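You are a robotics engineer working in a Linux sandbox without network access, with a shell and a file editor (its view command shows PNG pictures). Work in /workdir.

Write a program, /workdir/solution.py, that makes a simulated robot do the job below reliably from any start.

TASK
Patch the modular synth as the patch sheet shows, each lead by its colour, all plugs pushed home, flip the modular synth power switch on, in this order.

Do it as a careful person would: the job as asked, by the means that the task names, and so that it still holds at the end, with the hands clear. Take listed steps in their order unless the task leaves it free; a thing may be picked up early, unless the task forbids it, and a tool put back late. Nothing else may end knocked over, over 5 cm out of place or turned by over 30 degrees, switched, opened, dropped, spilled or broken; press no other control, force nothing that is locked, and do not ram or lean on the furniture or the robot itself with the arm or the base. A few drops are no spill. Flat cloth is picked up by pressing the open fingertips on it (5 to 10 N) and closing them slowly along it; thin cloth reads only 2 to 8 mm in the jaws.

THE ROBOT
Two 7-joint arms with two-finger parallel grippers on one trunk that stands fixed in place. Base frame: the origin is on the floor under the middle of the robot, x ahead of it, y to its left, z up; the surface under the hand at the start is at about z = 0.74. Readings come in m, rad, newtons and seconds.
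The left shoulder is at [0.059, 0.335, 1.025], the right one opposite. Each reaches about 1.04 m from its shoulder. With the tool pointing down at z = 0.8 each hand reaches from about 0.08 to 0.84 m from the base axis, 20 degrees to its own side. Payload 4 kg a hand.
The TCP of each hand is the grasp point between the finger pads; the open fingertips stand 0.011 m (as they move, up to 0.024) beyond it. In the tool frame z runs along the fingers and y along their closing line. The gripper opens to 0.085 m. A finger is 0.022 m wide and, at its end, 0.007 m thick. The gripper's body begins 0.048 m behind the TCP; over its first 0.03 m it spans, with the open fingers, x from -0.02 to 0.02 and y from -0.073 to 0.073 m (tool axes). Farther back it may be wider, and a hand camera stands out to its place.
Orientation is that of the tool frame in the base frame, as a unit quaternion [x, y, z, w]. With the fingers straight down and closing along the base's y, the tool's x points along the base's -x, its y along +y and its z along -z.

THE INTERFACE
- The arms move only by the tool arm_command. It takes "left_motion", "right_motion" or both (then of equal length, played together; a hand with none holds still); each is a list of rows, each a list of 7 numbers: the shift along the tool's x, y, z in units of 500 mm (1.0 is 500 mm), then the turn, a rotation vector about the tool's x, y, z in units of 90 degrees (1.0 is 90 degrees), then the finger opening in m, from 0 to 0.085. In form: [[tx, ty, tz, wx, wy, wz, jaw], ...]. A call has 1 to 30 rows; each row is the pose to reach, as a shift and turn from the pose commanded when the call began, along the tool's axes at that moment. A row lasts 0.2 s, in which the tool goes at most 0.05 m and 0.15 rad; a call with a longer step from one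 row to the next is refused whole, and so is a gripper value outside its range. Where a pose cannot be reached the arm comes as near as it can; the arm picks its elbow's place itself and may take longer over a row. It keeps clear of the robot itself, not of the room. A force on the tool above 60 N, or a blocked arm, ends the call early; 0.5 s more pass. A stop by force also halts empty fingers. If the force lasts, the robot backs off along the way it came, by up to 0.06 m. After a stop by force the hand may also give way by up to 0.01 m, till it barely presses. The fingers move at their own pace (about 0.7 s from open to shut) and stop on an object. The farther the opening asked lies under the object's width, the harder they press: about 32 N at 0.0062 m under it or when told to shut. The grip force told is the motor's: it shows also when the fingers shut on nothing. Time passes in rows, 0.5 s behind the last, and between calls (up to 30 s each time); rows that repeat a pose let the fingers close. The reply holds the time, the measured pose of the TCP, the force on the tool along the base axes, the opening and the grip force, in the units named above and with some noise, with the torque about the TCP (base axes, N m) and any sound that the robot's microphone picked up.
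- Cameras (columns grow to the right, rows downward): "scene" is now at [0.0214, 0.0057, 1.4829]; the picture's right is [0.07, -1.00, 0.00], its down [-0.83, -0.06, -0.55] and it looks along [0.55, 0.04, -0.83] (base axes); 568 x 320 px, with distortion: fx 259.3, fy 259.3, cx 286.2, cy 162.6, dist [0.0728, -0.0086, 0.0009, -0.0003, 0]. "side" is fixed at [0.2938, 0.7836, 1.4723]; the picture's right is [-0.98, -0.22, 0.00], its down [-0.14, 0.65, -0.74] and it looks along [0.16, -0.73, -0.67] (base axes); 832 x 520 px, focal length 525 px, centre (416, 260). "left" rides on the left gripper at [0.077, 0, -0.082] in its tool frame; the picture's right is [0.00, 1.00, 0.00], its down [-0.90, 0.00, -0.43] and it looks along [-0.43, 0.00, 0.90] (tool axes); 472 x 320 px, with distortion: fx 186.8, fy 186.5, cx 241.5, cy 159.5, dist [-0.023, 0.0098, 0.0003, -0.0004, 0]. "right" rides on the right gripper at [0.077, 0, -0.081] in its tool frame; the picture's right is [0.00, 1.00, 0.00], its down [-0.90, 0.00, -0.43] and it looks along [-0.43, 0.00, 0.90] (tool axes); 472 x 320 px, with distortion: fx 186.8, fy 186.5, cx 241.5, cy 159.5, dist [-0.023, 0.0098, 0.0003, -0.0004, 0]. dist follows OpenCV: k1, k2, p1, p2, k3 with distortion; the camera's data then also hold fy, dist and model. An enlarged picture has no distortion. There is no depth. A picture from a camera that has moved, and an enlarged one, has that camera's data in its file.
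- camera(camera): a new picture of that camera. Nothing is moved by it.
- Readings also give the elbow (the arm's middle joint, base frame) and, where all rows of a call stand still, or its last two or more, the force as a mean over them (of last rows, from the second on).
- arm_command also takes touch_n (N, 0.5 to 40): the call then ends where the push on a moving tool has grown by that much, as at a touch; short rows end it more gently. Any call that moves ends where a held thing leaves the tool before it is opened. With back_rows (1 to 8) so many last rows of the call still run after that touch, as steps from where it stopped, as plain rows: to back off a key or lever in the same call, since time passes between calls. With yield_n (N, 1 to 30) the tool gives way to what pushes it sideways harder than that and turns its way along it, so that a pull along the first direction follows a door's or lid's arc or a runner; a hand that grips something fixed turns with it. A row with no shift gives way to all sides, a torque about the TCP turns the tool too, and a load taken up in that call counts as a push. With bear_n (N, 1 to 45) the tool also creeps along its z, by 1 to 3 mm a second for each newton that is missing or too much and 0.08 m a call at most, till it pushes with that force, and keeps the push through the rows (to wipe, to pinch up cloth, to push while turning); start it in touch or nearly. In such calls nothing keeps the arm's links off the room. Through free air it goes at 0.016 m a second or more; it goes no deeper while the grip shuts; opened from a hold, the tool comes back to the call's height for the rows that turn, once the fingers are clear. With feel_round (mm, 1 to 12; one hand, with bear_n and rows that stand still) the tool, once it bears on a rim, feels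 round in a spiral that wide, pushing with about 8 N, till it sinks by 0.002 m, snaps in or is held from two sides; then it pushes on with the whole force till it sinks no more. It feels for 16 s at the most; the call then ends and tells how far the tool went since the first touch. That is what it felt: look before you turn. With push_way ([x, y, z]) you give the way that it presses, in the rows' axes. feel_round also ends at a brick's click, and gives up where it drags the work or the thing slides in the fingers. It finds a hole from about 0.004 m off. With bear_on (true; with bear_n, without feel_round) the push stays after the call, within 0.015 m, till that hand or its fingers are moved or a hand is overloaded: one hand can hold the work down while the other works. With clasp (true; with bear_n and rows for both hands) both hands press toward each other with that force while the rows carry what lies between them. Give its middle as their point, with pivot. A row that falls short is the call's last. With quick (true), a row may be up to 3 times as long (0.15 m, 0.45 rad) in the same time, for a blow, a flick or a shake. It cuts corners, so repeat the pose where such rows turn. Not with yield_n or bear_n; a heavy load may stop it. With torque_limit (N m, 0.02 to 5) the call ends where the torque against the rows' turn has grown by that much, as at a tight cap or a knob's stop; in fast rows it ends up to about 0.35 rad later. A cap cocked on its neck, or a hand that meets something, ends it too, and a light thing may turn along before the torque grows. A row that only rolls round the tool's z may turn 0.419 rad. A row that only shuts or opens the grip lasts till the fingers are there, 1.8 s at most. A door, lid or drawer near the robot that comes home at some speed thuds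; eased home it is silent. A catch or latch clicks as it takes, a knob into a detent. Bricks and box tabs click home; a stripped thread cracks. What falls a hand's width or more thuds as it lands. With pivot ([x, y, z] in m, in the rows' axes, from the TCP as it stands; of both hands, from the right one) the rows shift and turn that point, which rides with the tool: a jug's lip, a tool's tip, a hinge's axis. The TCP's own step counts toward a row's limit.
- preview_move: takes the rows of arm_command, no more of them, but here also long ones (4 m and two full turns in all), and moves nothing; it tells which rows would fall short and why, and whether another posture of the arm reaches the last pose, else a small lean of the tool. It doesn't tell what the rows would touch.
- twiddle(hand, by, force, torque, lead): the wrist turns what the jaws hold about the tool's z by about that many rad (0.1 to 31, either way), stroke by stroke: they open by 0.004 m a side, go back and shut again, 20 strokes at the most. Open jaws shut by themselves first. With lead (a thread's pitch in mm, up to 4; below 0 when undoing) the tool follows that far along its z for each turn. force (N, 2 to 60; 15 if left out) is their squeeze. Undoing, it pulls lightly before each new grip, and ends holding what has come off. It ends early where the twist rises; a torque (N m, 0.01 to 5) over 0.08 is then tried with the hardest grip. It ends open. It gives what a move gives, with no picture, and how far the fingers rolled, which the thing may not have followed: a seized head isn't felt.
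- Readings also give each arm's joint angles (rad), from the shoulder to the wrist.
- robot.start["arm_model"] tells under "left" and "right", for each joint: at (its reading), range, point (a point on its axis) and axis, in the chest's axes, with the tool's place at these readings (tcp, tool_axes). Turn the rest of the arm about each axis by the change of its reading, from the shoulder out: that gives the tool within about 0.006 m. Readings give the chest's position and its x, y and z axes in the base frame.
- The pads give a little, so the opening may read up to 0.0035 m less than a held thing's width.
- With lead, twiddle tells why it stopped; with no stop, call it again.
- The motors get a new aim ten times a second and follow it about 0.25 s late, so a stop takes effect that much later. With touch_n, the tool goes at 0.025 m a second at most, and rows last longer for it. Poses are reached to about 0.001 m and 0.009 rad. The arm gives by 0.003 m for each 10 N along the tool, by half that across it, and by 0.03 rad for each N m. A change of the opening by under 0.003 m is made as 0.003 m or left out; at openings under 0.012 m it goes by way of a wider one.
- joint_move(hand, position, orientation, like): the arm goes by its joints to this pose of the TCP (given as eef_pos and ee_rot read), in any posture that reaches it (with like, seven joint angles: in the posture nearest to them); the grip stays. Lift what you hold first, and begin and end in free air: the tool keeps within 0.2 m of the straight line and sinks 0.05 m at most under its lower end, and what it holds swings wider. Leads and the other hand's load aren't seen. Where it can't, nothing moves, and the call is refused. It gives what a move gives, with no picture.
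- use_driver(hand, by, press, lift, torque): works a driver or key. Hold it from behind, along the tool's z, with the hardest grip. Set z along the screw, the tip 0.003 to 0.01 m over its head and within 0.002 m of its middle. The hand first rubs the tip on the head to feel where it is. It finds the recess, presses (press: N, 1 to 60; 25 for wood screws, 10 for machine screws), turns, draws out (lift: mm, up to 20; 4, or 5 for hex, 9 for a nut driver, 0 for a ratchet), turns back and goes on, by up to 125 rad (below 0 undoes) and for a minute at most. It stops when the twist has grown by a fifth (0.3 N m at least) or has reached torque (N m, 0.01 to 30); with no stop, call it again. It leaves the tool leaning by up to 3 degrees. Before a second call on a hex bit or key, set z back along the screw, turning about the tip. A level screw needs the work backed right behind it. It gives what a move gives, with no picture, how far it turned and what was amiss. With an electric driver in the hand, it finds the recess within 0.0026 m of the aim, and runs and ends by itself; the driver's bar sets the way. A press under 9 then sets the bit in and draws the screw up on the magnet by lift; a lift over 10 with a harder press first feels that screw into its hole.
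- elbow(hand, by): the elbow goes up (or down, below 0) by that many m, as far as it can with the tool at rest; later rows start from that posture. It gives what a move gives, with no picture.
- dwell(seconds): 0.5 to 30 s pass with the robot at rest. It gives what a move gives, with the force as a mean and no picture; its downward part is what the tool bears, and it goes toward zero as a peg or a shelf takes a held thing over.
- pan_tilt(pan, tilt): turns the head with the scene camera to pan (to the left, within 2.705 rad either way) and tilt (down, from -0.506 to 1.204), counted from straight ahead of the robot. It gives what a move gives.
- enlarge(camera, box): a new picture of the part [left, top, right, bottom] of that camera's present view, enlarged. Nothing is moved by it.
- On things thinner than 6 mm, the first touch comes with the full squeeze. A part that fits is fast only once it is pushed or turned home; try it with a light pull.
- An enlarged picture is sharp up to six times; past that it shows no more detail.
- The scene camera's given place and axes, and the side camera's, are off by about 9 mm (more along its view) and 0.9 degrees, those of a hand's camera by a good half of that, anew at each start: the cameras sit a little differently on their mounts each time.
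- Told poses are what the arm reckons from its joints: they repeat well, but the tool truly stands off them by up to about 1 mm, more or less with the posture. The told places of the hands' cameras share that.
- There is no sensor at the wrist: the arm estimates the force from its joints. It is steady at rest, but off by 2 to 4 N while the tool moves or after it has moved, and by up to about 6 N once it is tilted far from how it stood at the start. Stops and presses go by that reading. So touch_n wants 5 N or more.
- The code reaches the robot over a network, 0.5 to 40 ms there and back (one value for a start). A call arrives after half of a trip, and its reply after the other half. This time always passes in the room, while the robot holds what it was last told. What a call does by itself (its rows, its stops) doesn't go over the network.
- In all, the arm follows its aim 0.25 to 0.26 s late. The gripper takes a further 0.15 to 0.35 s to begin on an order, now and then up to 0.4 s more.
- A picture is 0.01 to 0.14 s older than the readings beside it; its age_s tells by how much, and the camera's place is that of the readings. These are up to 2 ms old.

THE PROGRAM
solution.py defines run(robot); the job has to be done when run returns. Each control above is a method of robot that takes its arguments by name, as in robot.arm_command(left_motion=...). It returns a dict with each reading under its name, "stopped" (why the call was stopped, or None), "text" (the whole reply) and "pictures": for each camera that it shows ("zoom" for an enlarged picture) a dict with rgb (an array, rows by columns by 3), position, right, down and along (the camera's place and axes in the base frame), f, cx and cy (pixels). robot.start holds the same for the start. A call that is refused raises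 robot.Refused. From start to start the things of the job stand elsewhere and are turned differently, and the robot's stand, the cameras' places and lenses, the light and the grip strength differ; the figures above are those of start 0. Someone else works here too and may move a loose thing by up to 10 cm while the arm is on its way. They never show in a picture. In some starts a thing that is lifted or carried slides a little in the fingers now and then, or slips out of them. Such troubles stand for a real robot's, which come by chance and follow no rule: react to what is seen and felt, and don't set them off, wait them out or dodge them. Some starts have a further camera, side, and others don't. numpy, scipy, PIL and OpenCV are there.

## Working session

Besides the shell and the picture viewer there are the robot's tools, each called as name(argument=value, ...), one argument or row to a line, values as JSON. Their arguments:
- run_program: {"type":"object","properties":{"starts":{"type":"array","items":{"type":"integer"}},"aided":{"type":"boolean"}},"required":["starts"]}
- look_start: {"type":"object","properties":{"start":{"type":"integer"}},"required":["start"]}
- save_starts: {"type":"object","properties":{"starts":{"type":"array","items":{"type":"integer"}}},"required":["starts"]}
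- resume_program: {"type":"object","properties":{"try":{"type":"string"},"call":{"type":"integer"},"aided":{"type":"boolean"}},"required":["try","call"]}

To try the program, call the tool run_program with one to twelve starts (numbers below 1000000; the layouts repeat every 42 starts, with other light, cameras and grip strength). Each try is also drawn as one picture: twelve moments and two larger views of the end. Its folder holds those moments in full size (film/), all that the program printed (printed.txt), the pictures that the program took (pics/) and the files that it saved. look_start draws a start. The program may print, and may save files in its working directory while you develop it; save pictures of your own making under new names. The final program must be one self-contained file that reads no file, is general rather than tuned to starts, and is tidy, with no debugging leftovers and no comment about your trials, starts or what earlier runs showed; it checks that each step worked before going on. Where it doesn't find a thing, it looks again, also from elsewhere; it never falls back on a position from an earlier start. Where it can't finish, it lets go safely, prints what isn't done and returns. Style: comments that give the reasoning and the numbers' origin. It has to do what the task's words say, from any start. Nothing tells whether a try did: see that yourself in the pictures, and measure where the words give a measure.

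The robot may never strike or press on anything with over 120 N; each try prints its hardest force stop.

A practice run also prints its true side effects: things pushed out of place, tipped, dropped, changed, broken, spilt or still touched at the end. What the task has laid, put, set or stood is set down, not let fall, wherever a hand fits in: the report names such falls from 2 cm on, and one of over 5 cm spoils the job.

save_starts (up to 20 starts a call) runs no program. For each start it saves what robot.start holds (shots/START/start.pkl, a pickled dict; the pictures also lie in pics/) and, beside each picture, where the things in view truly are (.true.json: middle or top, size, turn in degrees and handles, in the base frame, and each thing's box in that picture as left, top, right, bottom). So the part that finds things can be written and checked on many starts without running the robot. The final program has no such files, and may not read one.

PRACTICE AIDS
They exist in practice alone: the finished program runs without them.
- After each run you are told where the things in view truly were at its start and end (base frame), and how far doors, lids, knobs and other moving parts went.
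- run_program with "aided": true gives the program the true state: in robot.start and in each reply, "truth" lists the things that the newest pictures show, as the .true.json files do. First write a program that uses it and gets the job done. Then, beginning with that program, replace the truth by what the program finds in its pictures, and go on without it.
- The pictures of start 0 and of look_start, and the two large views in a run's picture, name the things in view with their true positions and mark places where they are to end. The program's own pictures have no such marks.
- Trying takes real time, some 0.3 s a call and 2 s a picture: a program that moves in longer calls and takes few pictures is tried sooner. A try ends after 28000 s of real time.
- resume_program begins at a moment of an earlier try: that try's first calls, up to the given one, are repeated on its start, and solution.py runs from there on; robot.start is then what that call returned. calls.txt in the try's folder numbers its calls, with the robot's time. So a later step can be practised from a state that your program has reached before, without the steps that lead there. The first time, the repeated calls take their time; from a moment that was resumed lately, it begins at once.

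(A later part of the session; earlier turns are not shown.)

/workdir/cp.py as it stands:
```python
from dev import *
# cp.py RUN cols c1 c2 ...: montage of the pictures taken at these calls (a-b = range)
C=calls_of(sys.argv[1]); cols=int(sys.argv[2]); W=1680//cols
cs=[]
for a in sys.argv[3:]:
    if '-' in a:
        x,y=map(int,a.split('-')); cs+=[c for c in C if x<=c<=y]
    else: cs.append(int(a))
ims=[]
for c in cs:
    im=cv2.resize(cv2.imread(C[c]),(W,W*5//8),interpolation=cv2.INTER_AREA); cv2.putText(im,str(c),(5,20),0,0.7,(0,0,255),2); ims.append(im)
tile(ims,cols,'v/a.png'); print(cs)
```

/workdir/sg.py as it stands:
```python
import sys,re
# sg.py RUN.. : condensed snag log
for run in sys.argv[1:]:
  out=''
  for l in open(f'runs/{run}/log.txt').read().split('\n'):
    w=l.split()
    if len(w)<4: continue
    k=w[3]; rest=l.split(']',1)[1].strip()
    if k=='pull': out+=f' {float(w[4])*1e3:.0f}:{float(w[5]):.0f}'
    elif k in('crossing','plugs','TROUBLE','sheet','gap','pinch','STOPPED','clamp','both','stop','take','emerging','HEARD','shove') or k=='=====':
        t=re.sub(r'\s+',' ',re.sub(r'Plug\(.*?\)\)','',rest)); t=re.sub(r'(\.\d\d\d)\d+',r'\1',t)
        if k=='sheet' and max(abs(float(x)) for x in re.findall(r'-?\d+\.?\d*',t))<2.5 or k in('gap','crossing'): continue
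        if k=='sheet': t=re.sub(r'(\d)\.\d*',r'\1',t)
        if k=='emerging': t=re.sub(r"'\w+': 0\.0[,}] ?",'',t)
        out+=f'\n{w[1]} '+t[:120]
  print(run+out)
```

run_program(
  starts=[241,242,243,246,247,249,250,251,129,107,122,149],
)

```text
start 241: the program ran to its end; ended at 1552 s after 1294 calls; force stops 0; side effects: none; picture: runs/064_start241/film.png
truly, at the start (base frame, m): yellow patch lead middle [0.251, 0.203, 0.743]; yellow plug middle [0.253, 0.377, 0.746], turned -5.0 degrees; yellow plug middle [0.248, 0.029, 0.746], turned -5.0 degrees; blue patch lead middle [0.237, -0.275, 0.743]; blue plug middle [0.227, -0.101, 0.746], turned -1.0 degrees; blue plug middle [0.246, -0.448, 0.746], turned -1.0 degrees; green patch lead middle [0.222, 0.187, 0.743]; green plug middle [0.222, 0.361, 0.746], turned -5.0 degrees; green plug middle [0.221, 0.013, 0.746], turned -4.0 degrees; red patch lead middle [0.286, -0.304, 0.743]; red plug middle [0.284, -0.13, 0.746], turned -3.0 degrees; red plug middle [0.288, -0.478, 0.746], turned -3.0 degrees; purple patch lead middle [0.6, 0.092, 0.743]; purple plug middle [0.616, 0.264, 0.746], turned -9.0 degrees; purple plug middle [0.586, -0.082, 0.746], turned -7.0 degrees; orange patch lead middle [0.565, -0.18, 0.743]
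truly, at the end (base frame, m): yellow patch lead middle [0.326, 0.078, 0.889]; yellow plug middle [0.364, 0.124, 0.811], turned -61.0 degrees; yellow plug middle [0.364, 0.066, 0.811], turned -171.0 degrees; blue patch lead middle [0.438, 0.058, 0.87]; blue plug middle [0.399, 0.066, 0.81], turned -156.0 degrees; blue plug middle [0.433, 0.007, 0.81], turned -80.0 degrees; green patch lead middle [0.459, 0.017, 0.887]; green plug middle [0.434, 0.065, 0.811], turned 180.0 degrees; green plug middle [0.432, -0.051, 0.811], turned -35.0 degrees; red patch lead middle [0.38, -0.064, 0.899]; red plug middle [0.363, 0.008, 0.811], turned -131.0 degrees; red plug middle [0.396, -0.108, 0.811], turned -22.0 degrees; purple patch lead middle [0.461, -0.058, 0.849]; purple plug middle [0.397, -0.05, 0.81], turned -80.0 degrees; purple plug middle [0.431, -0.109, 0.811], turned -59.0 degrees; orange patch lead middle [0.394, -0.093, 0.902]

start 242: the program ran to its end; ended at 1565 s after 1335 calls; force stops 0; side effects: ms purple a on the floor; ms purple b on the floor; picture: runs/064_start242/film.png
truly, at the start (base frame, m): yellow patch lead middle [0.399, 0.349, 0.743]; yellow plug middle [0.395, 0.523, 0.746], turned -3.0 degrees; yellow plug middle [0.403, 0.175, 0.746], turned -3.0 degrees; blue patch lead middle [0.392, -0.128, 0.743]; blue plug middle [0.402, 0.046, 0.746], turned -8.0 degrees; blue plug middle [0.381, -0.302, 0.746], turned -7.0 degrees; green patch lead middle [0.433, 0.337, 0.743]; green plug middle [0.432, 0.511, 0.746], turned -4.0 degrees; green plug middle [0.432, 0.163, 0.746], turned -4.0 degrees; red patch lead middle [0.448, -0.146, 0.743]; red plug middle [0.443, 0.028, 0.746], turned -3.0 degrees; red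 plug middle [0.453, -0.32, 0.746], turned -2.0 degrees; purple patch lead middle [0.751, 0.241, 0.743]; purple plug middle [0.745, 0.414, 0.746], turned -1.0 degrees; purple plug middle [0.758, 0.066, 0.746], turned -2.0 degrees; orange patch lead middle [0.675, -0.165, 0.743]
truly, at the end (base frame, m): yellow patch lead middle [0.446, 0.112, 0.861]; yellow plug middle [0.44, 0.189, 0.811], turned -79.0 degrees; yellow plug middle [0.419, 0.135, 0.811], turned -166.0 degrees; blue patch lead middle [0.508, 0.091, 0.862]; blue plug middle [0.463, 0.055, 0.811], turned 7.0 degrees; blue plug middle [0.451, 0.122, 0.811], turned -55.0 degrees; green patch lead middle [0.483, 0.016, 0.855]; green plug middle [0.484, 0.109, 0.81], turned -76.0 degrees; green plug middle [0.442, 0.002, 0.811], turned -106.0 degrees; red patch lead middle [0.361, 0.025, 0.896]; red plug middle [0.398, 0.081, 0.811], turned -121.0 degrees; red plug middle [0.388, -0.04, 0.811], turned -70.0 degrees; purple patch lead middle [0.263, -0.125, 0.012]; purple plug middle [0.368, -0.097, 0.015], turned 143.0 degrees; purple plug middle [0.291, -0.043, 0.011], turned 76.0 degrees; orange patch lead middle [0.356, -0.022, 0.897]
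Not done: the power is not seen to be on; leads still to be patched: purple. Last trouble: the lead is not to be seen.

start 243: the program ran to its end; ended at 1633 s after 1378 calls; force stops 0; side effects: none; picture: runs/064_start243/film.png
truly, at the start (base frame, m): yellow patch lead middle [0.28, 0.311, 0.743]; yellow plug middle [0.276, 0.486, 0.746], turned -3.0 degrees; yellow plug middle [0.283, 0.138, 0.746], turned -3.0 degrees; blue patch lead middle [0.351, -0.212, 0.744]; blue plug middle [0.257, -0.068, 0.746], turned -64.0 degrees; blue plug middle [0.393, -0.377, 0.746], turned 3.0 degrees; green patch lead middle [0.342, 0.337, 0.743]; green plug middle [0.354, 0.511, 0.746], turned -8.0 degrees; green plug middle [0.33, 0.164, 0.746], turned -7.0 degrees; red patch lead middle [0.332, -0.067, 0.743]; red plug middle [0.318, 0.104, 0.746], turned 4.0 degrees; red plug middle [0.325, -0.24, 0.746], turned 0.0 degrees; purple patch lead middle [0.567, 0.309, 0.743]; purple plug middle [0.545, 0.481, 0.746], turned 4.0 degrees; purple plug middle [0.591, 0.136, 0.746], turned 3.0 degrees; orange patch lead middle [0.642, -0.124, 0.743]
truly, at the end (base frame, m): yellow patch lead middle [0.492, 0.2, 0.905]; yellow plug middle [0.478, 0.23, 0.812], turned -124.0 degrees; yellow plug middle [0.462, 0.174, 0.81], turned -126.0 degrees; blue patch lead middle [0.537, 0.104, 0.869]; blue plug middle [0.513, 0.099, 0.81], turned -32.0 degrees; blue plug middle [0.496, 0.164, 0.81], turned -24.0 degrees; green patch lead middle [0.543, 0.075, 0.883]; green plug middle [0.529, 0.154, 0.811], turned -61.0 degrees; green plug middle [0.496, 0.043, 0.811], turned -113.0 degrees; red patch lead middle [0.417, 0.06, 0.865]; red plug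 middle [0.446, 0.118, 0.811], turned -164.0 degrees; red plug middle [0.446, -0.003, 0.81], turned -161.0 degrees; purple patch lead middle [0.484, 0.041, 0.843]; purple plug middle [0.48, -0.013, 0.812], turned -163.0 degrees; purple plug middle [0.463, 0.053, 0.811], turned 120.0 degrees; orange patch lead middle [0.402, 0.012, 0.864]

start 246: the program ran to its end; ended at 995 s after 839 calls; force stops 0; side effects: none; picture: runs/064_start246/film.png
truly, at the start (base frame, m): yellow patch lead middle [0.249, 0.247, 0.743]; yellow plug middle [0.251, 0.421, 0.746], turned -5.0 degrees; yellow plug middle [0.246, 0.074, 0.746], turned -5.0 degrees; blue patch lead middle [0.253, -0.218, 0.743]; blue plug middle [0.251, -0.044, 0.746], turned -4.0 degrees; blue plug middle [0.255, -0.392, 0.746], turned -3.0 degrees; green patch lead middle [0.326, 0.257, 0.743]; green plug middle [0.357, 0.428, 0.746], turned -15.0 degrees; green plug middle [0.294, 0.086, 0.746], turned -14.0 degrees; red patch lead middle [0.292, -0.219, 0.743]; red plug middle [0.291, -0.045, 0.746], turned -2.0 degrees; red plug middle [0.294, -0.393, 0.746], turned -2.0 degrees; purple patch lead middle [0.597, 0.16, 0.743]; purple plug middle [0.605, 0.334, 0.746], turned -6.0 degrees; purple plug middle [0.589, -0.014, 0.746], turned -7.0 degrees; orange patch lead middle [0.565, -0.215, 0.743]
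truly, at the end (base frame, m): yellow patch lead middle [0.362, 0.188, 0.909]; yellow plug middle [0.356, 0.213, 0.811], turned -139.0 degrees; yellow plug middle [0.357, 0.155, 0.81], turned -120.0 degrees; blue patch lead middle [0.46, 0.138, 0.865]; blue plug middle [0.392, 0.156, 0.811], turned -126.0 degrees; blue plug middle [0.427, 0.098, 0.81], turned 176.0 degrees; green patch lead middle [0.469, 0.09, 0.876]; green plug middle [0.427, 0.156, 0.81], turned -67.0 degrees; green plug middle [0.428, 0.04, 0.811], turned -82.0 degrees; red patch lead middle [0.419, 0.057, 0.876]; red plug middle [0.357, 0.097, 0.811], turned -86.0 degrees; red plug middle [0.394, -0.018, 0.81], turned -163.0 degrees; purple patch lead middle [0.383, -0.03, 0.85]; purple plug middle [0.393, 0.04, 0.81], turned -81.0 degrees; purple plug middle [0.429, -0.018, 0.812], turned -69.0 degrees; orange patch lead middle [0.369, -0.013, 0.904]

start 247: the program ran to its end; ended at 958 s after 777 calls; force stops 0; side effects: none; picture: runs/064_start247/film.png
truly, at the start (base frame, m): yellow patch lead middle [0.328, 0.178, 0.743]; yellow plug middle [0.324, 0.352, 0.746], turned -3.0 degrees; yellow plug middle [0.331, 0.004, 0.746], turned -3.0 degrees; blue patch lead middle [0.328, -0.261, 0.743]; blue plug middle [0.325, -0.088, 0.746], turned -3.0 degrees; blue plug middle [0.33, -0.436, 0.746], turned -3.0 degrees; green patch lead middle [0.404, 0.2, 0.743]; green plug middle [0.437, 0.371, 0.746], turned -15.0 degrees; green plug middle [0.37, 0.029, 0.746], turned -15.0 degrees; red patch lead middle [0.376, -0.296, 0.743]; red plug middle [0.379, -0.122, 0.746], turned -5.0 degrees; red plug middle [0.373, -0.47, 0.746], turned -4.0 degrees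; purple patch lead middle [0.633, 0.168, 0.743]; purple plug middle [0.63, 0.341, 0.746], turned -2.0 degrees; purple plug middle [0.637, -0.007, 0.746], turned -3.0 degrees; orange patch lead middle [0.686, -0.252, 0.743]
truly, at the end (base frame, m): yellow patch lead middle [0.461, 0.098, 0.907]; yellow plug middle [0.448, 0.077, 0.812], turned 103.0 degrees; yellow plug middle [0.446, 0.136, 0.811], turned 122.0 degrees; blue patch lead middle [0.545, 0.063, 0.877]; blue plug middle [0.483, 0.079, 0.81], turned -95.0 degrees; blue plug middle [0.519, 0.021, 0.811], turned 178.0 degrees; green patch lead middle [0.558, 0.014, 0.881]; green plug middle [0.518, 0.079, 0.81], turned -54.0 degrees; green plug middle [0.521, -0.037, 0.811], turned -90.0 degrees; red patch lead middle [0.485, -0.02, 0.899]; red plug middle [0.449, 0.02, 0.811], turned -63.0 degrees; red plug middle [0.487, -0.096, 0.81], turned -119.0 degrees; purple patch lead middle [0.522, -0.072, 0.905]; purple plug middle [0.486, -0.037, 0.812], turned -29.0 degrees; purple plug middle [0.522, -0.095, 0.81], turned -73.0 degrees; orange patch lead middle [0.486, -0.087, 0.903]

start 249: the program ran to its end; ended at 1054 s after 891 calls; force stops 0; side effects: none; picture: runs/064_start249/film.png
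truly, at the start (base frame, m): yellow patch lead middle [0.35, 0.277, 0.743]; yellow plug middle [0.35, 0.451, 0.746], turned -5.0 degrees; yellow plug middle [0.35, 0.103, 0.746], turned -5.0 degrees; blue patch lead middle [0.342, -0.135, 0.743]; blue plug middle [0.341, 0.039, 0.746], turned -4.0 degrees; blue plug middle [0.342, -0.309, 0.746], turned -4.0 degrees; green patch lead middle [0.382, 0.287, 0.743]; green plug middle [0.382, 0.461, 0.746], turned -4.0 degrees; green plug middle [0.382, 0.113, 0.746], turned -4.0 degrees; red patch lead middle [0.378, -0.211, 0.743]; red plug middle [0.383, -0.037, 0.746], turned -6.0 degrees; red plug middle [0.374, -0.385, 0.746], turned -5.0 degrees; purple patch lead middle [0.619, 0.306, 0.743]; purple plug middle [0.611, 0.479, 0.746], turned -1.0 degrees; purple plug middle [0.627, 0.132, 0.746], turned -2.0 degrees; orange patch lead middle [0.671, -0.124, 0.743]
truly, at the end (base frame, m): yellow patch lead middle [0.461, 0.181, 0.902]; yellow plug middle [0.444, 0.232, 0.811], turned -62.0 degrees; yellow plug middle [0.444, 0.174, 0.811], turned -152.0 degrees; blue patch lead middle [0.523, 0.177, 0.888]; blue plug middle [0.479, 0.174, 0.81], turned 35.0 degrees; blue plug middle [0.514, 0.116, 0.811], turned 156.0 degrees; green patch lead middle [0.546, 0.108, 0.892]; green plug middle [0.514, 0.174, 0.811], turned -57.0 degrees; green plug middle [0.513, 0.058, 0.811], turned -84.0 degrees; red patch lead middle [0.471, 0.072, 0.902]; red plug middle [0.444, 0.116, 0.81], turned -96.0 degrees; red plug middle [0.478, 0.0, 0.81], turned -119.0 degrees; purple patch lead middle [0.491, 0.021, 0.907]; purple plug middle [0.478, 0.058, 0.811], turned -48.0 degrees; purple plug middle [0.513, 0.0, 0.81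], turned -71.0 degrees; orange patch lead middle [0.48, 0.009, 0.902]

start 250: the program ran to its end; ended at 928 s after 786 calls; force stops 0; side effects: none; picture: runs/064_start250/film.png
truly, at the start (base frame, m): yellow patch lead middle [0.331, 0.295, 0.743]; yellow plug middle [0.323, 0.469, 0.746], turned -1.0 degrees; yellow plug middle [0.326, 0.122, 0.746], turned -9.0 degrees; blue patch lead middle [0.345, -0.18, 0.743]; blue plug middle [0.348, -0.006, 0.746], turned -5.0 degrees; blue plug middle [0.342, -0.354, 0.746], turned -5.0 degrees; green patch lead middle [0.355, 0.229, 0.743]; green plug middle [0.354, 0.403, 0.746], turned -4.0 degrees; green plug middle [0.356, 0.055, 0.746], turned -3.0 degrees; red patch lead middle [0.382, -0.157, 0.743]; red plug middle [0.382, 0.017, 0.746], turned -4.0 degrees; red plug middle [0.382, -0.331, 0.746], turned -3.0 degrees; purple patch lead middle [0.581, 0.308, 0.743]; purple plug middle [0.527, 0.473, 0.746], turned 15.0 degrees; purple plug middle [0.636, 0.143, 0.746], turned 14.0 degrees; orange patch lead middle [0.661, -0.14, 0.743]
truly, at the end (base frame, m): yellow patch lead middle [0.462, 0.17, 0.905]; yellow plug middle [0.441, 0.146, 0.812], turned 104.0 degrees; yellow plug middle [0.44, 0.204, 0.811], turned 121.0 degrees; blue patch lead middle [0.538, 0.127, 0.879]; blue plug middle [0.476, 0.146, 0.811], turned -109.0 degrees; blue plug middle [0.511, 0.088, 0.812], turned 178.0 degrees; green patch lead middle [0.549, 0.081, 0.882]; green plug middle [0.511, 0.147, 0.811], turned -55.0 degrees; green plug middle [0.512, 0.03, 0.812], turned -83.0 degrees; red patch lead middle [0.472, 0.045, 0.901]; red plug middle [0.441, 0.088, 0.81], turned -95.0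 degrees; red plug middle [0.477, -0.028, 0.81], turned -119.0 degrees; purple patch lead middle [0.515, -0.003, 0.904]; purple plug middle [0.477, 0.03, 0.811], turned -30.0 degrees; purple plug middle [0.512, -0.028, 0.81], turned -65.0 degrees; orange patch lead middle [0.476, -0.019, 0.902]

start 251: the program ran to its end; ended at 1071 s after 880 calls; force stops 0; side effects: none; picture: runs/064_start251/film.png
truly, at the start (base frame, m): yellow patch lead middle [0.342, 0.194, 0.743]; yellow plug middle [0.332, 0.368, 0.746], turned -1.0 degrees; yellow plug middle [0.352, 0.021, 0.746], turned -1.0 degrees; blue patch lead middle [0.344, -0.261, 0.743]; blue plug middle [0.346, -0.087, 0.746], turned -5.0 degrees; blue plug middle [0.342, -0.435, 0.746], turned -5.0 degrees; green patch lead middle [0.395, 0.192, 0.743]; green plug middle [0.397, 0.366, 0.746], turned -5.0 degrees; green plug middle [0.392, 0.018, 0.746], turned -4.0 degrees; red patch lead middle [0.429, -0.331, 0.743]; red plug middle [0.377, -0.165, 0.746], turned 13.0 degrees; red plug middle [0.48, -0.497, 0.746], turned 14.0 degrees; purple patch lead middle [0.645, 0.199, 0.743]; purple plug middle [0.647, 0.373, 0.746], turned -4.0 degrees; purple plug middle [0.645, 0.025, 0.746], turned -4.0 degrees; orange patch lead middle [0.654, -0.309, 0.743]
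truly, at the end (base frame, m): yellow patch lead middle [0.477, 0.08, 0.903]; yellow plug middle [0.462, 0.129, 0.812], turned -63.0 degrees; yellow plug middle [0.46, 0.071, 0.81], turned -142.0 degrees; blue patch lead middle [0.556, 0.051, 0.878]; blue plug middle [0.495, 0.07, 0.81], turned -99.0 degrees; blue plug middle [0.528, 0.011, 0.812], turned 174.0 degrees; green patch lead middle [0.566, 0.002, 0.881]; green plug middle [0.53, 0.069, 0.811], turned -57.0 degrees; green plug middle [0.526, -0.047, 0.812], turned -86.0 degrees; red patch lead middle [0.494, -0.029, 0.898]; red plug middle [0.458, 0.013, 0.811], turned -55.0 degrees; red plug middle [0.489, -0.104, 0.81], turned -121.0 degrees; purple patch lead middle [0.531, -0.076, 0.903]; purple plug middle [0.491, -0.046, 0.811], turned -31.0 degrees; purple plug middle [0.524, -0.105, 0.81], turned -76.0 degrees; orange patch lead middle [0.491, -0.093, 0.901]

start 129: the program ran to its end; ended at 1727 s after 1367 calls; force stops 0; side effects: none; picture: runs/064_start129/film.png
truly, at the start (base frame, m): yellow patch lead middle [0.353, 0.203, 0.743]; yellow plug middle [0.353, 0.377, 0.746], turned -5.0 degrees; yellow plug middle [0.352, 0.029, 0.746], turned -5.0 degrees; blue patch lead middle [0.384, -0.346, 0.743]; blue plug middle [0.357, -0.174, 0.746], turned 5.0 degrees; blue plug middle [0.411, -0.518, 0.746], turned 5.0 degrees; green patch lead middle [0.398, 0.181, 0.743]; green plug middle [0.414, 0.354, 0.746], turned -10.0 degrees; green plug middle [0.381, 0.008, 0.746], turned -9.0 degrees; red patch lead middle [0.375, -0.2, 0.743]; red plug middle [0.331, -0.032, 0.746], turned 10.0 degrees; red plug middle [0.419, -0.368, 0.746], turned 11.0 degrees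; purple patch lead middle [0.678, 0.194, 0.743]; purple plug middle [0.736, 0.358, 0.746], turned -23.0 degrees; purple plug middle [0.621, 0.03, 0.746], turned -24.0 degrees; orange patch lead middle [0.609, -0.261, 0.743]
truly, at the end (base frame, m): yellow patch lead middle [0.456, 0.033, 0.902]; yellow plug middle [0.44, 0.084, 0.81], turned -58.0 degrees; yellow plug middle [0.44, 0.026, 0.811], turned -156.0 degrees; blue patch lead middle [0.537, 0.011, 0.878]; blue plug middle [0.475, 0.026, 0.81], turned -95.0 degrees; blue plug middle [0.511, -0.032, 0.81], turned 179.0 degrees; green patch lead middle [0.55, -0.039, 0.882]; green plug middle [0.51, 0.027, 0.812], turned -53.0 degrees; green plug middle [0.512, -0.09, 0.81], turned -85.0 degrees; red patch lead middle [0.489, -0.084, 0.894]; red plug middle [0.441, -0.032, 0.811], turned -88.0 degrees; red plug middle [0.477, -0.148, 0.811], turned -72.0 degrees; purple patch lead middle [0.517, -0.109, 0.9]; purple plug middle [0.476, -0.09, 0.81], turned -26.0 degrees; purple plug middle [0.512, -0.148, 0.81], turned -82.0 degrees; orange patch lead middle [0.481, -0.136, 0.9]
Not done: the power is not seen to be on; leads still to be patched: pink. Last trouble: joint_move was refused (it found no way there; nothing moved).

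start 107: the program ran to its end; ended at 989 s after 850 calls; force stops 0; side effects: none; picture: runs/064_start107/film.png
truly, at the start (base frame, m): yellow patch lead middle [0.345, 0.188, 0.743]; yellow plug middle [0.353, 0.362, 0.746], turned -7.0 degrees; yellow plug middle [0.337, 0.014, 0.746], turned -7.0 degrees; blue patch lead middle [0.372, -0.314, 0.744]; blue plug middle [0.315, -0.151, 0.746], turned -78.0 degrees; blue plug middle [0.429, -0.478, 0.746], turned 14.0 degrees; green patch lead middle [0.389, 0.202, 0.743]; green plug middle [0.4, 0.376, 0.746], turned -8.0 degrees; green plug middle [0.378, 0.029, 0.746], turned -7.0 degrees; red patch lead middle [0.362, -0.242, 0.743]; red plug middle [0.36, -0.07, 0.746], turned 1.0 degrees; red plug middle [0.365, -0.414, 0.746], turned 4.0 degrees; purple patch lead middle [0.645, 0.165, 0.743]; purple plug middle [0.641, 0.339, 0.746], turned -2.0 degrees; purple plug middle [0.65, -0.009, 0.746], turned -3.0 degrees; orange patch lead middle [0.623, -0.303, 0.743]
truly, at the end (base frame, m): yellow patch lead middle [0.476, 0.116, 0.901]; yellow plug middle [0.461, 0.169, 0.811], turned -62.0 degrees; yellow plug middle [0.458, 0.111, 0.81], turned -160.0 degrees; blue patch lead middle [0.555, 0.086, 0.876]; blue plug middle [0.493, 0.108, 0.811], turned -86.0 degrees; blue plug middle [0.524, 0.048, 0.811], turned 174.0 degrees; green patch lead middle [0.562, 0.038, 0.881]; green plug middle [0.527, 0.106, 0.81], turned -57.0 degrees; green plug middle [0.52, -0.01, 0.811], turned -91.0 degrees; red patch lead middle [0.486, 0.009, 0.899]; red plug middle [0.454, 0.053, 0.81], turned -72.0 degrees; red plug middle [0.481, -0.065, 0.81], turned -123.0 degrees; purple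 patch lead middle [0.518, -0.043, 0.905]; purple plug middle [0.485, -0.007, 0.811], turned -32.0 degrees; purple plug middle [0.516, -0.068, 0.81], turned -79.0 degrees; orange patch lead middle [0.489, -0.052, 0.897]
Not done: the power is not seen to be on; leads still to be patched: pink. Last trouble: the lead under the stand cannot be reached.

start 122: the program ran to its end; ended at 1238 s after 984 calls; force stops 0; side effects: none; picture: runs/064_start122/film.png
truly, at the start (base frame, m): yellow patch lead middle [0.332, 0.301, 0.743]; yellow plug middle [0.368, 0.472, 0.746], turned -17.0 degrees; yellow plug middle [0.295, 0.131, 0.746], turned -17.0 degrees; blue patch lead middle [0.29, -0.216, 0.743]; blue plug middle [0.3, -0.042, 0.746], turned -8.0 degrees; blue plug middle [0.278, -0.39, 0.746], turned -8.0 degrees; green patch lead middle [0.292, 0.231, 0.743]; green plug middle [0.306, 0.404, 0.746], turned -9.0 degrees; green plug middle [0.278, 0.057, 0.746], turned -8.0 degrees; red patch lead middle [0.323, -0.102, 0.743]; red plug middle [0.329, 0.072, 0.746], turned -6.0 degrees; red plug middle [0.316, -0.276, 0.746], turned -6.0 degrees; purple patch lead middle [0.693, 0.206, 0.744]; purple plug middle [0.722, 0.376, 0.746], turned -14.0 degrees; purple plug middle [0.663, 0.034, 0.746], turned 170.0 degrees; orange patch lead middle [0.592, -0.126, 0.743]
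truly, at the end (base frame, m): yellow patch lead middle [0.427, 0.19, 0.901]; yellow plug middle [0.41, 0.242, 0.81], turned -59.0 degrees; yellow plug middle [0.409, 0.184, 0.81], turned -155.0 degrees; blue patch lead middle [0.507, 0.164, 0.878]; blue plug middle [0.444, 0.184, 0.811], turned -109.0 degrees; blue plug middle [0.479, 0.125, 0.81], turned 177.0 degrees; green patch lead middle [0.517, 0.118, 0.882]; green plug middle [0.479, 0.184, 0.811], turned -53.0 degrees; green plug middle [0.479, 0.067, 0.81], turned -91.0 degrees; red patch lead middle [0.455, 0.087, 0.891]; red plug middle [0.409, 0.126, 0.81], turned -97.0 degrees; red plug middle [0.444, 0.009, 0.81], turned -119.0 degrees; purple patch lead middle [0.433, 0.022, 0.842]; purple plug middle [0.444, 0.068, 0.81], turned -15.0 degrees; purple plug middle [0.479, 0.009, 0.81], turned -179.0 degrees; orange patch lead middle [0.435, 0.018, 0.903]

start 149: the program ran to its end; ended at 967 s after 835 calls; force stops 0; side effects: none; picture: runs/064_start149/film.png
truly, at the start (base frame, m): yellow patch lead middle [0.345, 0.188, 0.743]; yellow plug middle [0.353, 0.362, 0.746], turned -7.0 degrees; yellow plug middle [0.337, 0.014, 0.746], turned -7.0 degrees; blue patch lead middle [0.372, -0.314, 0.744]; blue plug middle [0.315, -0.151, 0.746], turned -78.0 degrees; blue plug middle [0.429, -0.478, 0.746], turned 14.0 degrees; green patch lead middle [0.389, 0.202, 0.743]; green plug middle [0.4, 0.376, 0.746], turned -8.0 degrees; green plug middle [0.378, 0.029, 0.746], turned -7.0 degrees; red patch lead middle [0.362, -0.242, 0.743]; red plug middle [0.36, -0.07, 0.746], turned 1.0 degrees; red plug middle [0.365, -0.414, 0.746], turned 4.0 degrees; purple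 patch lead middle [0.645, 0.165, 0.743]; purple plug middle [0.641, 0.339, 0.746], turned -2.0 degrees; purple plug middle [0.65, -0.009, 0.746], turned -3.0 degrees; orange patch lead middle [0.623, -0.303, 0.743]
truly, at the end (base frame, m): yellow patch lead middle [0.475, 0.116, 0.901]; yellow plug middle [0.461, 0.169, 0.811], turned -64.0 degrees; yellow plug middle [0.458, 0.111, 0.81], turned -159.0 degrees; blue patch lead middle [0.553, 0.087, 0.879]; blue plug middle [0.493, 0.108, 0.811], turned -82.0 degrees; blue plug middle [0.524, 0.048, 0.81], turned 173.0 degrees; green patch lead middle [0.561, 0.038, 0.882]; green plug middle [0.527, 0.106, 0.811], turned -59.0 degrees; green plug middle [0.52, -0.01, 0.811], turned -87.0 degrees; red patch lead middle [0.488, 0.012, 0.897]; red plug middle [0.454, 0.053, 0.811], turned -54.0 degrees; red plug middle [0.481, -0.065, 0.81], turned -123.0 degrees; purple patch lead middle [0.519, -0.043, 0.904]; purple plug middle [0.485, -0.007, 0.811], turned -34.0 degrees; purple plug middle [0.516, -0.068, 0.81], turned -75.0 degrees; orange patch lead middle [0.488, -0.053, 0.898]
Not done: the power is not seen to be on; leads still to be patched: pink. Last trouble: the lead under the stand cannot be reached.
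```

```bash
cd /workdir; for s in 241 242 243 246 247 249 250 251 122; do echo "== $s"; grep -E "=====|TROUBLE|STOPPED|STRUCK|let dangle|HEARD.*(pop|thud|crack)" runs/064_start$s/log.txt | sed -E 's/ f[0-9]+\]//; s/^\[[0-9]+s //' | cut -c1-110 | tr '\n' ';' | cut -c1-1500; echo; done
```

```text
== 241
c46 ===== green;c100 HEARD : thud;c100 STOPPED stopped (right hand): the held thing left the tool; the commanded pose is now the measured one;c100 TROUBLE the right arm was stopped (stopped (right hand): the held thing left the tool; the commanded pose;c117 TROUBLE the dangling plug is not to be seen;c130 TROUBLE the dangling plug is not to be seen;c142 TROUBLE the dangling plug is not to be seen;c154 TROUBLE the dangling plug is not to be seen;c200 TROUBLE the dangling plug is not to be seen at rest;c214 TROUBLE the dangling plug is not to be seen;c228 ===== blue;c288 let dangle left 0.1;c359 ===== purple;c412 let dangle left 0.1;c481 ===== red;c537 let dangle right 0.1;c608 ===== pink;c708 ===== orange;c763 let dangle right 0.1;c834 ===== yellow;c893 STOPPED stopped (left hand): the held thing left the tool; the commanded pose is now the measured one;c893 TROUBLE the left arm was stopped (stopped (left hand): the held thing left the tool; the commanded pose i;c988 ===== green;c1047 let dangle left 0.1;c1138 HEARD : pop;c1146 STRUCK (1, 1) [];c1149 STRUCK (5, 0) [];c1149 ===== blue;c1172 ===== pink;c1185 HEARD : pop;

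== 242
c48 ===== green;c144 ===== blue;c223 STOPPED stopped (left hand): the held thing left the tool; the commanded pose is now the measured one;c223 TROUBLE the right arm was stopped (stopped (left hand): the held thing left the tool; the commanded pose ;c239 HEARD : pop;c287 TROUBLE the dangling plug is not to be seen at rest;c299 TROUBLE the dangling plug is not to be seen;c311 TROUBLE the dangling plug is not to be seen;c323 TROUBLE the dangling plug is not to be seen;c335 TROUBLE the dangling plug is not to be seen;c347 TROUBLE the dangling plug is not to be seen;c360 ===== purple;c456 ===== red;c483 TROUBLE another plug lay under a finger;c551 let dangle right 0.1;c621 ===== pink;c718 ===== orange;c817 ===== yellow;c939 ===== blue;c1031 TROUBLE the synth is not where it was;c1034 HEARD : pop, pop;c1089 STRUCK (4, 0) [];c1089 STRUCK (3, 1) [];c1089 ===== purple;c1128 HEARD : thud;c1128 STOPPED stopped (left hand): the held thing left the tool; the commanded pose is now the measured one;c1128 TROUBLE the left arm was stopped (stopped (left hand): the held thing left the tool; the commanded pose ;c1129 HEARD : thud, thud;c1158 TROUBLE the lead is not to be seen;c1189 TROUBLE the lead is not to be seen;c1221 TROUBLE the lead is not to be seen;c1253 TROUBLE the lead is not to be seen;c1284 TROUBLE the lead is not to be seen;c1313 TROUBLE the lead is not to be seen;

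== 243
c44 ===== green;c145 ===== blue;c260 ===== purple;c357 ===== red;c463 ===== pink;c564 ===== orange;c625 HEARD : pop;c629 TROUBLE the synth is not where it was;c649 TROUBLE the synth is not where it was;c664 let dangle right 0.1;c697 TROUBLE the synth is not where it was;c718 TROUBLE the synth is not where it was;c799 STRUCK (2, 2) [];c802 ===== red;c819 TROUBLE the plug does not come out;c830 STOPPED stopped in row 4 (right hand): the held thing left the tool; the commanded pose is now the measur;c838 TROUBLE the plug does not come out;c858 TROUBLE the plug does not come out;c877 TROUBLE the plug does not come out;c890 HEARD : pop;c894 HEARD : pop, pop;c972 TROUBLE the pin does not find the jack;c1018 STRUCK (4, 0) [];c1018 STRUCK (3, 1) [];c1018 ===== purple;c1048 TROUBLE the plug is not where it was;c1116 let dangle right 0.1;c1209 ===== yellow;c1266 let dangle right 0.1;

== 246
c44 ===== green;c139 ===== blue;c244 ===== purple;c342 ===== red;c458 ===== pink;c571 ===== orange;c674 ===== yellow;c730 let dangle right 0.1;

== 247
c44 ===== green;c133 ===== blue;c239 ===== purple;c335 ===== red;c436 ===== pink;c540 ===== orange;c638 ===== yellow;

== 249
c49 ===== green;c144 ===== blue;c221 HEARD : thud;c221 STOPPED stopped (left hand): the held thing left the tool; the commanded pose is now the measured one;c221 TROUBLE the right arm was stopped (stopped (left hand): the held thing left the tool; the commanded pose ;c238 HEARD : pop;c316 ===== purple;c416 ===== red;c521 ===== pink;c575 let dangle left 0.1;c645 ===== orange;c743 ===== yellow;

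== 250
c45 ===== green;c134 ===== blue;c234 ===== purple;c336 ===== red;c438 ===== pink;c539 ===== orange;c642 ===== yellow;

== 251
c44 ===== green;c155 ===== blue;c259 ===== purple;c357 ===== red;c483 ===== pink;c541 let dangle left 0.1;c609 ===== orange;c711 ===== yellow;

== 122
c253 ===== green;c346 ===== blue;c444 ===== purple;c549 ===== red;c645 ===== pink;c746 ===== orange;c848 ===== yellow;
```

```bash
cd /workdir && python sg.py 064_start129 064_start107 064_start122 | cut -c1-190 | grep -v "=====" | head -120
```

```text
064_start129
c43 emerging {'blue': 0.37, 'red': 0.5, 'pink': 1.0}
c47 take left 8.342 [ 0.281 -0.089 -0.955] 0 0.022 [ 0.293 -0.035 -0.955]
c65 sheet [-19 1 -0] 4
c68 sheet [-15 3 0] 3
c71 sheet [-9 3 -0] 1
c83 plugs ['pink'] [ 0.024 -0.035 0.002] [-0.268 0.015 0.002] 0.038 0.074 0.230
c84 take left 10.530 [ 0.294 -0.019 -0.955] 0 0.022 [-0. 0. -1.]
c113 plugs ['pink'] [ 0.023 -0.033 0.002] [0.132 0.023 0.002] 0.037 0.073 0.173
c113 take left 18.048 [ 0. -0.000 -1. ] 0 0.022 [ 0.329 -0.748 -0.575]
c132 sheet [-14 7 0] 3
c132 TROUBLE the stand's edge cannot be reached
c143 sheet [-2 -2 -0] 0
c145 plugs ['pink'] [ 0.016 -0.044 0.002] [ 0.119 -0.000 0.002] 0.039 0.074 0.163
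c145 take left 26.845 [ 0. 0.000 -1. ] 0 0.022 [ 0.228 -0.741 -0.631]
c159 TROUBLE another plug lay under a finger
c173 plugs ['pink'] [ 0.016 -0.044 0.002] [ 0.12 -0.001 0.002] 0.039 0.074 0.163
c173 take left 35.491 [ 0. 0.000 -1. ] 0 0.022 [ 0.228 -0.741 -0.631]
c188 TROUBLE another plug lay under a finger
c202 plugs ['pink'] [ 0.016 -0.044 0.002] [ 0.119 -0.000 0.002] 0.039 0.074 0.163
c202 take left 43.634 [ 0. 0.000 -1. ] 0 0.022 [ 0.228 -0.741 -0.631]
c219 TROUBLE another plug lay under a finger
c234 plugs ['pink'] [ 0.016 -0.044 0.002] [ 0.119 -0.000 0.002] 0.039 0.074 0.163
c234 take left 52.914 [ 0. 0.000 -1. ] 0 0.022 [ 0.384 -0.722 -0.575]
c251 TROUBLE another plug lay under a finger
c265 plugs ['pink'] [ 0.016 -0.044 0.002] [ 0.120 -0.000 0.002] 0.039 0.074 0.163
c265 take left 60.515 [-0. -0.000 -1. ] 0 0.022 [ 0.228 -0.741 -0.631]
c280 TROUBLE another plug lay under a finger
c294 plugs ['pink'] [ 0.016 -0.044 0.002] [ 0.119 -0.000 0.002] 0.039 0.074 0.163
c294 take left 69.458 [ 0. 0.000 -1. ] 0 0.022 [ 0.384 -0.722 -0.575]
c309 TROUBLE another plug lay under a finger
c323 plugs ['pink'] [ 0.016 -0.044 0.002] [ 0.120 -0.001 0.002] 0.039 0.074 0.163
c323 take left 77.543 [ 0. 0.000 -1. ] -0.3 0.028 [ 0.228 -0.741 -0.631]
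c340 sheet [-3 -0 -0] 0
c340 stop right 7.326 [ 0.183 -0.683 -0.707] 6:5 9:9 11:14 13:18 20:19 24:24
c354 STOPPED stopped in row 3 (left hand): the held thing left the tool; the commanded pose is now the measured one
c361 TROUBLE the plug slipped from the left hand
c372 sheet [-2 -6 0] -1
c374 plugs ['pink'] [ 0.029 -0.016 0.002] [0.125 0.022 0.002] 0.039 0.072 0.169
c374 take left 80.417 [ 0.000 -0.000 -1. ] 0 0.022 [ 0.029 -0.765 -0.642]
c392 sheet [-1 -8 0] 1
c392 stop right 2.801 [ 0. -0.573 -0.819] 6:4 9:9 11:14 12:19
c405 STOPPED stopped in row 4 (left hand): the held thing left the tool; the commanded pose is now the measured one
c411 TROUBLE the plug slipped from the left hand
c422 sheet [ 1 -2 -0 ] 0
c424 plugs ['pink'] [ 0.027 -0.018 0.002] [0.129 0.022 0.002] 0.041 0.072 0.176
c424 take left 88.871 [ 0.000 -0.000 -1. ] 0 0.022 [ 0.049 -0.764 -0.642]
c442 sheet [ -0 -13 0] 1
c442 stop right 3.472 [-0. -0.573 -0.819] 10:3 13:9 29:5 34:9 45:11
c454 STOPPED stopped in row 4 (left hand): the held thing left the tool; the commanded pose is now the measured one
c460 TROUBLE the plug slipped from the left hand
c470 sheet [-2 1 -0 ] -1
c472 plugs ['pink'] [ 0.052 -0.007 0.002] [0.118 0.043 0.002] 0.04 0.096 0.167
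c472 take left 14.262 [-0.000 0.000 -1. ] -0.3 0.028 [ 0.405 -0.710 -0.575]
c489 sheet [-9 6 -0] 1
c489 TROUBLE the stand's edge cannot be reached
c503 plugs ['pink'] [ 0.046 -0.029 0.002] [0.124 0.059 0.002] 0.039 0.095 0.175
c503 take left 10.402 [ 0.000 -0.000 -1. ] 0 0.022 [ 0.266 -0.728 -0.631]
c520 sheet [-16 15 0] 1
c520 TROUBLE the stand's edge cannot be reached
c533 plugs ['pink'] [ 0.038 -0.037 0.002] [0.121 0.045 0.002] 0.045 0.096 0.174
c533 take left 9.567 [ 0.000 -0.000 -1. ] 0 0.022 [ 0.097 -0.759 -0.642]
c550 sheet [-7 7 -0] 0
c550 TROUBLE the stand's edge cannot be reached
c563 shove [-0. -0.16 0. ]
c563 stop left 2.002 [ 0. -0.573 -0.819]
c584 sheet [98 35 0] -18
c584 shove [-0.048 0.000 0. ]
c584 stop left 0.268 [-0.353 -0.612 -0.707]
c604 sheet [ -4 -52 -0] 4
c614 emerging {'red': 0.29, 'pink': 1.0}
c657 TROUBLE joint_move was refused (it found no way there; nothing moved)
c665 TROUBLE joint_move was refused (it found no way there; nothing moved)
c691 HEARD : snap
c711 HEARD : snap
c728 emerging {'red': 0.34, 'pink': 1.0}
c797 HEARD : snap
c821 HEARD : snap
c838 emerging {'red': 0.33, 'pink': 1.0}
c899 HEARD : snap
c941 HEARD : snap
c959 emerging {'red': 0.35, 'pink': 1.0}
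c1044 HEARD : snap
c1066 HEARD : snap
c1084 emerging {'red': 0.32, 'pink': 1.0}
c1171 HEARD : snap
c1198 HEARD : snap
c1218 emerging {'red': 0.3, 'pink': 1.0}
c1291 HEARD : snap
c1317 HEARD : snap
064_start107
c43 emerging {'red': 0.46, 'pink': 1.0}
c48 plugs ['pink'] [ 0.115 -0.079 0.002] [-0.162 0.038 0.002] 0.087 0.217 0.085
c48 TROUBLE the lead under the stand cannot be reached
c58 plugs ['pink'] [ 0.115 -0.079 0.002] [-0.162 0.037 0.002] 0.086 0.216 0.085
c58 TROUBLE the lead under the stand cannot be reached
c68 plugs ['pink'] [ 0.115 -0.079 0.002] [-0.162 0.038 0.002] 0.087 0.217 0.085
c68 TROUBLE the lead under the stand cannot be reached
c78 plugs ['pink'] [ 0.115 -0.079 0.002] [-0.162 0.037 0.002] 0.086 0.216 0.085
c78 TROUBLE the lead under the stand cannot be reached
c88 plugs ['pink'] [ 0.115 -0.079 0.002] [-0.162 0.037 0.002] 0.087 0.217 0.085
c88 TROUBLE the lead under the stand cannot be reached
c98 plugs ['pink'] [ 0.115 -0.079 0.002] [-0.162 0.038 0.002] 0.087 0.217 0.085
c98 TROUBLE the lead under the stand cannot be reached
c108 plugs ['pink'] [ 0.115 -0.079 0.002] [-0.162 0.037 0.002] 0.087 0.217 0.085
c108 TROUBLE the lead under the stand cannot be reached
c118 plugs ['pink'] [ 0.115 -0.079 0.002] [-0.162 0.037 0.002] 0.086 0.216 0.085
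c118 TROUBLE the lead under the stand cannot be reached
c128 plugs ['pink'] [ 0.115 -0.079 0.002] [-0.162 0.038 0.002] 0.087 0.217 0.085
c128 TROUBLE the lead under the stand cannot be reached
c138 plugs ['pink'] [ 0.115 -0.079 0.002] [-0.162 0.038 0.002] 0.086 0.216 0.085
c138 TROUBLE the lead under the stand cannot be reached
c148 plugs ['pink'] [ 0.115 -0.079 0.002] [-0.162 0.037 0.002] 0.086 0.216 0.085
c148 TROUBLE the lead under the stand cannot be reached
c158 plugs ['pink'] [ 0.115 -0.079 0.002] [-0.162 0.037 0.002] 0.086 0.216 0.085
c158 TROUBLE the lead under the stand cannot be reached
c168 plugs ['pink'] [ 0.115 -0.079 0.002] [-0.162 0.037 0.002] 0.087 0.217 0.085
c168 TROUBLE the lead under the stand cannot be reached
c178 plugs ['pink'] [ 0.115 -0.079 0.002] [-0.162 0.037 0.002] 0.086 0.216 0.085
c178 TROUBLE the lead under the stand cannot be reached
```

```bash
cd /workdir && awk '/ c(8[0-9]|9[0-9]|1[0-9][0-9]|2[0-2][0-9]) /' runs/064_start241/log.txt | sed -E 's/Plug\(foot=array\(//; s/\), axis=array\(/ /; s/ +/ /g' | cut -c1-170 | head -50; sed -n 88,118p runs/064_start241/calls.txt | tr '\n' ';'
```

```text
[113s c81 f1] in_air 0.6876 [0.4168 0.0276 0.9643] [ 0.0148 -0.009 -0.9999] [24, 31, 38]
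[113s c81 f2] dangles [-0.0116 0.0148 0.0095]
[113s c81 f2] catch left 1.1627 [ 0.2004 -0.9797 0. ]
[121s c85 f2] in_air 0.7398 [0.4186 0.0266 0.9622] [ 0.0107 -0.0182 -0.9998] [30, 29]
[123s c88 f3] in_air 0.7213 [0.4189 0.0272 0.9625] [ 0.0255 0.0002 -0.9997] [32, 30]
[128s c91 f4] gap 0.012 29.2
[128s c93 f4] in_hand left 0.6181 [ 9.2127 0.6332 34.9851] 39.2257 -0.0111 [30, 9] 0.012
[128s c95 f5] in_hand right 0.6352 [ 6.2457 0.139 41.431 ] 41.8382 0.0162 [26, 9] 0.0112
[128s c96 f6] synth ['scene'] [-0.015 -0.0005 0.0026] 0.0001 1.0
[136s c100 f6] HEARD : thud
[136s c100 f6] STOPPED stopped (right hand): the held thing left the tool; the commanded pose is now the measured one
[136s c100 f6] TROUBLE the right arm was stopped (stopped (right hand): the held thing left the tool; the commanded pose is now the measured one)
[140s c104 f6] synth ['scene'] [ 0.1034 -0.0137 -0.0022] -0.0001 0.8021
[150s c111 f6] in_hand left 0.5884 [ 9.9659 0.5455 34.4337] 39.6057 -0.0066 [30, 5] 0.012
[150s c114 f7] in_air 0.3922 [0.4084 0.0582 1.0006] [-0.2463 -0.6943 -0.6762] [33, 0, 0]
[150s c117 f8] in_air 0.3814 [0.427 0.0626 0.9793] [-0.0603 -0.6203 -0.782 ] [33, 0, 0]
[150s c117 f9] TROUBLE the dangling plug is not to be seen
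[158s c120 f9] synth ['scene'] [-0.1386 -0.0159 -0.0011] -0.0002 0.9219
[162s c124 f9] in_hand left 0.5844 [10.111 0.6103 34.2427] 39.9257 -0.0095 [29, 6] 0.012
[162s c127 f10] in_air 0.321 [0.3918 0.0563 1.0181] [-0.6045 -0.6917 -0.3952] [20, 0, 0]
[162s c130 f11] in_air 0.3667 [0.4142 0.06 0.9949] [-0.7057 -0.7072 -0.0431] [30, 0, 0]
[162s c130 f12] TROUBLE the dangling plug is not to be seen
[169s c132 f12] synth ['scene'] [ 0.0281 0.0291 -0.0008] 0.0 0.9167
[174s c136 f12] in_hand left 0.5788 [ 9.7447 0.53 34.668 ] 39.7112 -0.0067 [30, 7] 0.012
[174s c139 f13] in_air 0.3538 [0.4087 0.0564 1.0024] [-0.6791 -0.7323 0.0514] [28, 0, 0]
[174s c142 f14] in_air 0.3759 [0.3998 0.0566 1.0117] [-0.698 -0.707 -0.114] [33, 0, 0]
[174s c142 f15] TROUBLE the dangling plug is not to be seen
[180s c144 f15] synth ['scene'] [ 0.0021 0.0009 -0.0008] -0.0 0.9167
[185s c148 f15] in_hand left 0.5818 [ 9.8812 0.8853 34.8699] 39.5712 0.0011 [30, 6] 0.012
[185s c151 f16] in_air 0.3368 [0.4106 0.0577 1.001 ] [-0.0906 -0.6799 -0.7277] [31, 0, 0]
[185s c154 f17] in_air 0.3518 [0.3768 0.0551 1.0428] [-0.7512 -0.6485 0.1229] [37, 0, 0]
[185s c154 f18] TROUBLE the dangling plug is not to be seen
[192s c156 f18] synth ['scene'] [ 0.0005 0.0008 -0.0007] 0.0 0.9167
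[198s c161 f18] in_hand left 0.581 [10.0809 0.6466 34.0424] 41.1684 -0.0005 [29, 5] 0.012
[198s c164 f19] in_air 0.2722 [0.4357 0.008 0.9572] [-0.8933 -0.4286 -0.1352] [21, 0, 0]
[198s c167 f20] in_air 0.4427 [0.5349 0.0275 0.8579] [ 0.628 0.5809 -0.5178] [19, 0, 27]
[198s c167 f21] dangles [ 0.099 0.0082 -0.1067]
[198s c167 f21] catch right 4.4067 [-0.0271 0.9996 0. ]
[212s c172 f21] in_air 0.2072 [0.5367 0.0056 0.8316] [-0.7818 -0.5885 -0.2061] [19, 0]
[212s c174 f22] in_air 0.2725 [0.5315 0.0066 0.8404] [-0.8358 -0.5483 0.0287] [24, 0]
[217s c177 f23] in_air 0.269 [0.5387 0.0247 0.8426] [-0.9757 -0.1424 -0.1662] [18, 0]
[217s c179 f24] in_air 0.2746 [0.5338 0.0065 0.8372] [-0.8215 -0.569 -0.0376] [25, 0]
[223s c182 f25] in_air 0.2539 [0.5393 0.025 0.8414] [-0.9527 -0.1262 -0.2766] [19, 0]
[223s c184 f26] in_air 0.2854 [0.5328 0.0066 0.8384] [-0.8013 -0.5876 -0.1122] [23, 0]
[228s c187 f27] in_air 0.2716 [0.5316 0.0067 0.8393] [-0.7913 -0.5915 -0.1548] [23, 0]
[228s c189 f28] in_air 0.2805 [0.5316 0.0065 0.8396] [-0.7926 -0.5939 -0.1377] [24, 0]
[233s c192 f29] in_air 0.2311 [0.5326 0.0217 0.8446] [-0.9776 -0.2082 -0.0306] [12, 0]
[233s c194 f30] in_air 0.2775 [0.5323 0.0068 0.8391] [-0.8207 -0.5703 -0.0362] [25, 0]
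[238s c197 f31] in_air 0.2524 [0.5303 0.0069 0.8411] [-0.7822 -0.5937 -0.1887] [23, 0]
[238s c199 f32] in_air 0.2846 [0.5318 0.0064 0.8392] [-0.793 -0.5948 -0.1317] [24, 0]
88 123.4 s enlarge;89 125.6 s arm_command;90 126.7 s arm_command;91 128.4 s arm_command;92 128.5 s enlarge;93 128.5 s enlarge;94 129.4 s enlarge;95 129.4 s enlarge;96 130.3 s enlarge;97 132.2 s joint_move;98 133.9 s joint_move;99 135.0 s joint_move;100 136.4 s joint_move;101 137.9 s arm_command;102 138.9 s arm_command;103 139.9 s joint_move;104 139.9 s enlarge;105 141.8 s joint_move;106 143.5 s joint_move;107 144.7 s joint_move;108 145.9 s joint_move;109 149.9 s dwell;110 149.9 s enlarge;111 149.9 s enlarge;112 151.1 s enlarge;113 151.1 s enlarge;114 151.1 s enlarge;115 153.3 s enlarge;116 153.4 s enlarge;117 153.4 s enlarge;118 156.6 s arm_command;
```

```bash
cd /workdir && OMP_NUM_THREADS=1 python cp.py 064_start241 3 104 112 113 114 115 116 117 165 167
```

```text
[104, 112, 113, 114, 115, 116, 117, 165, 167]
```

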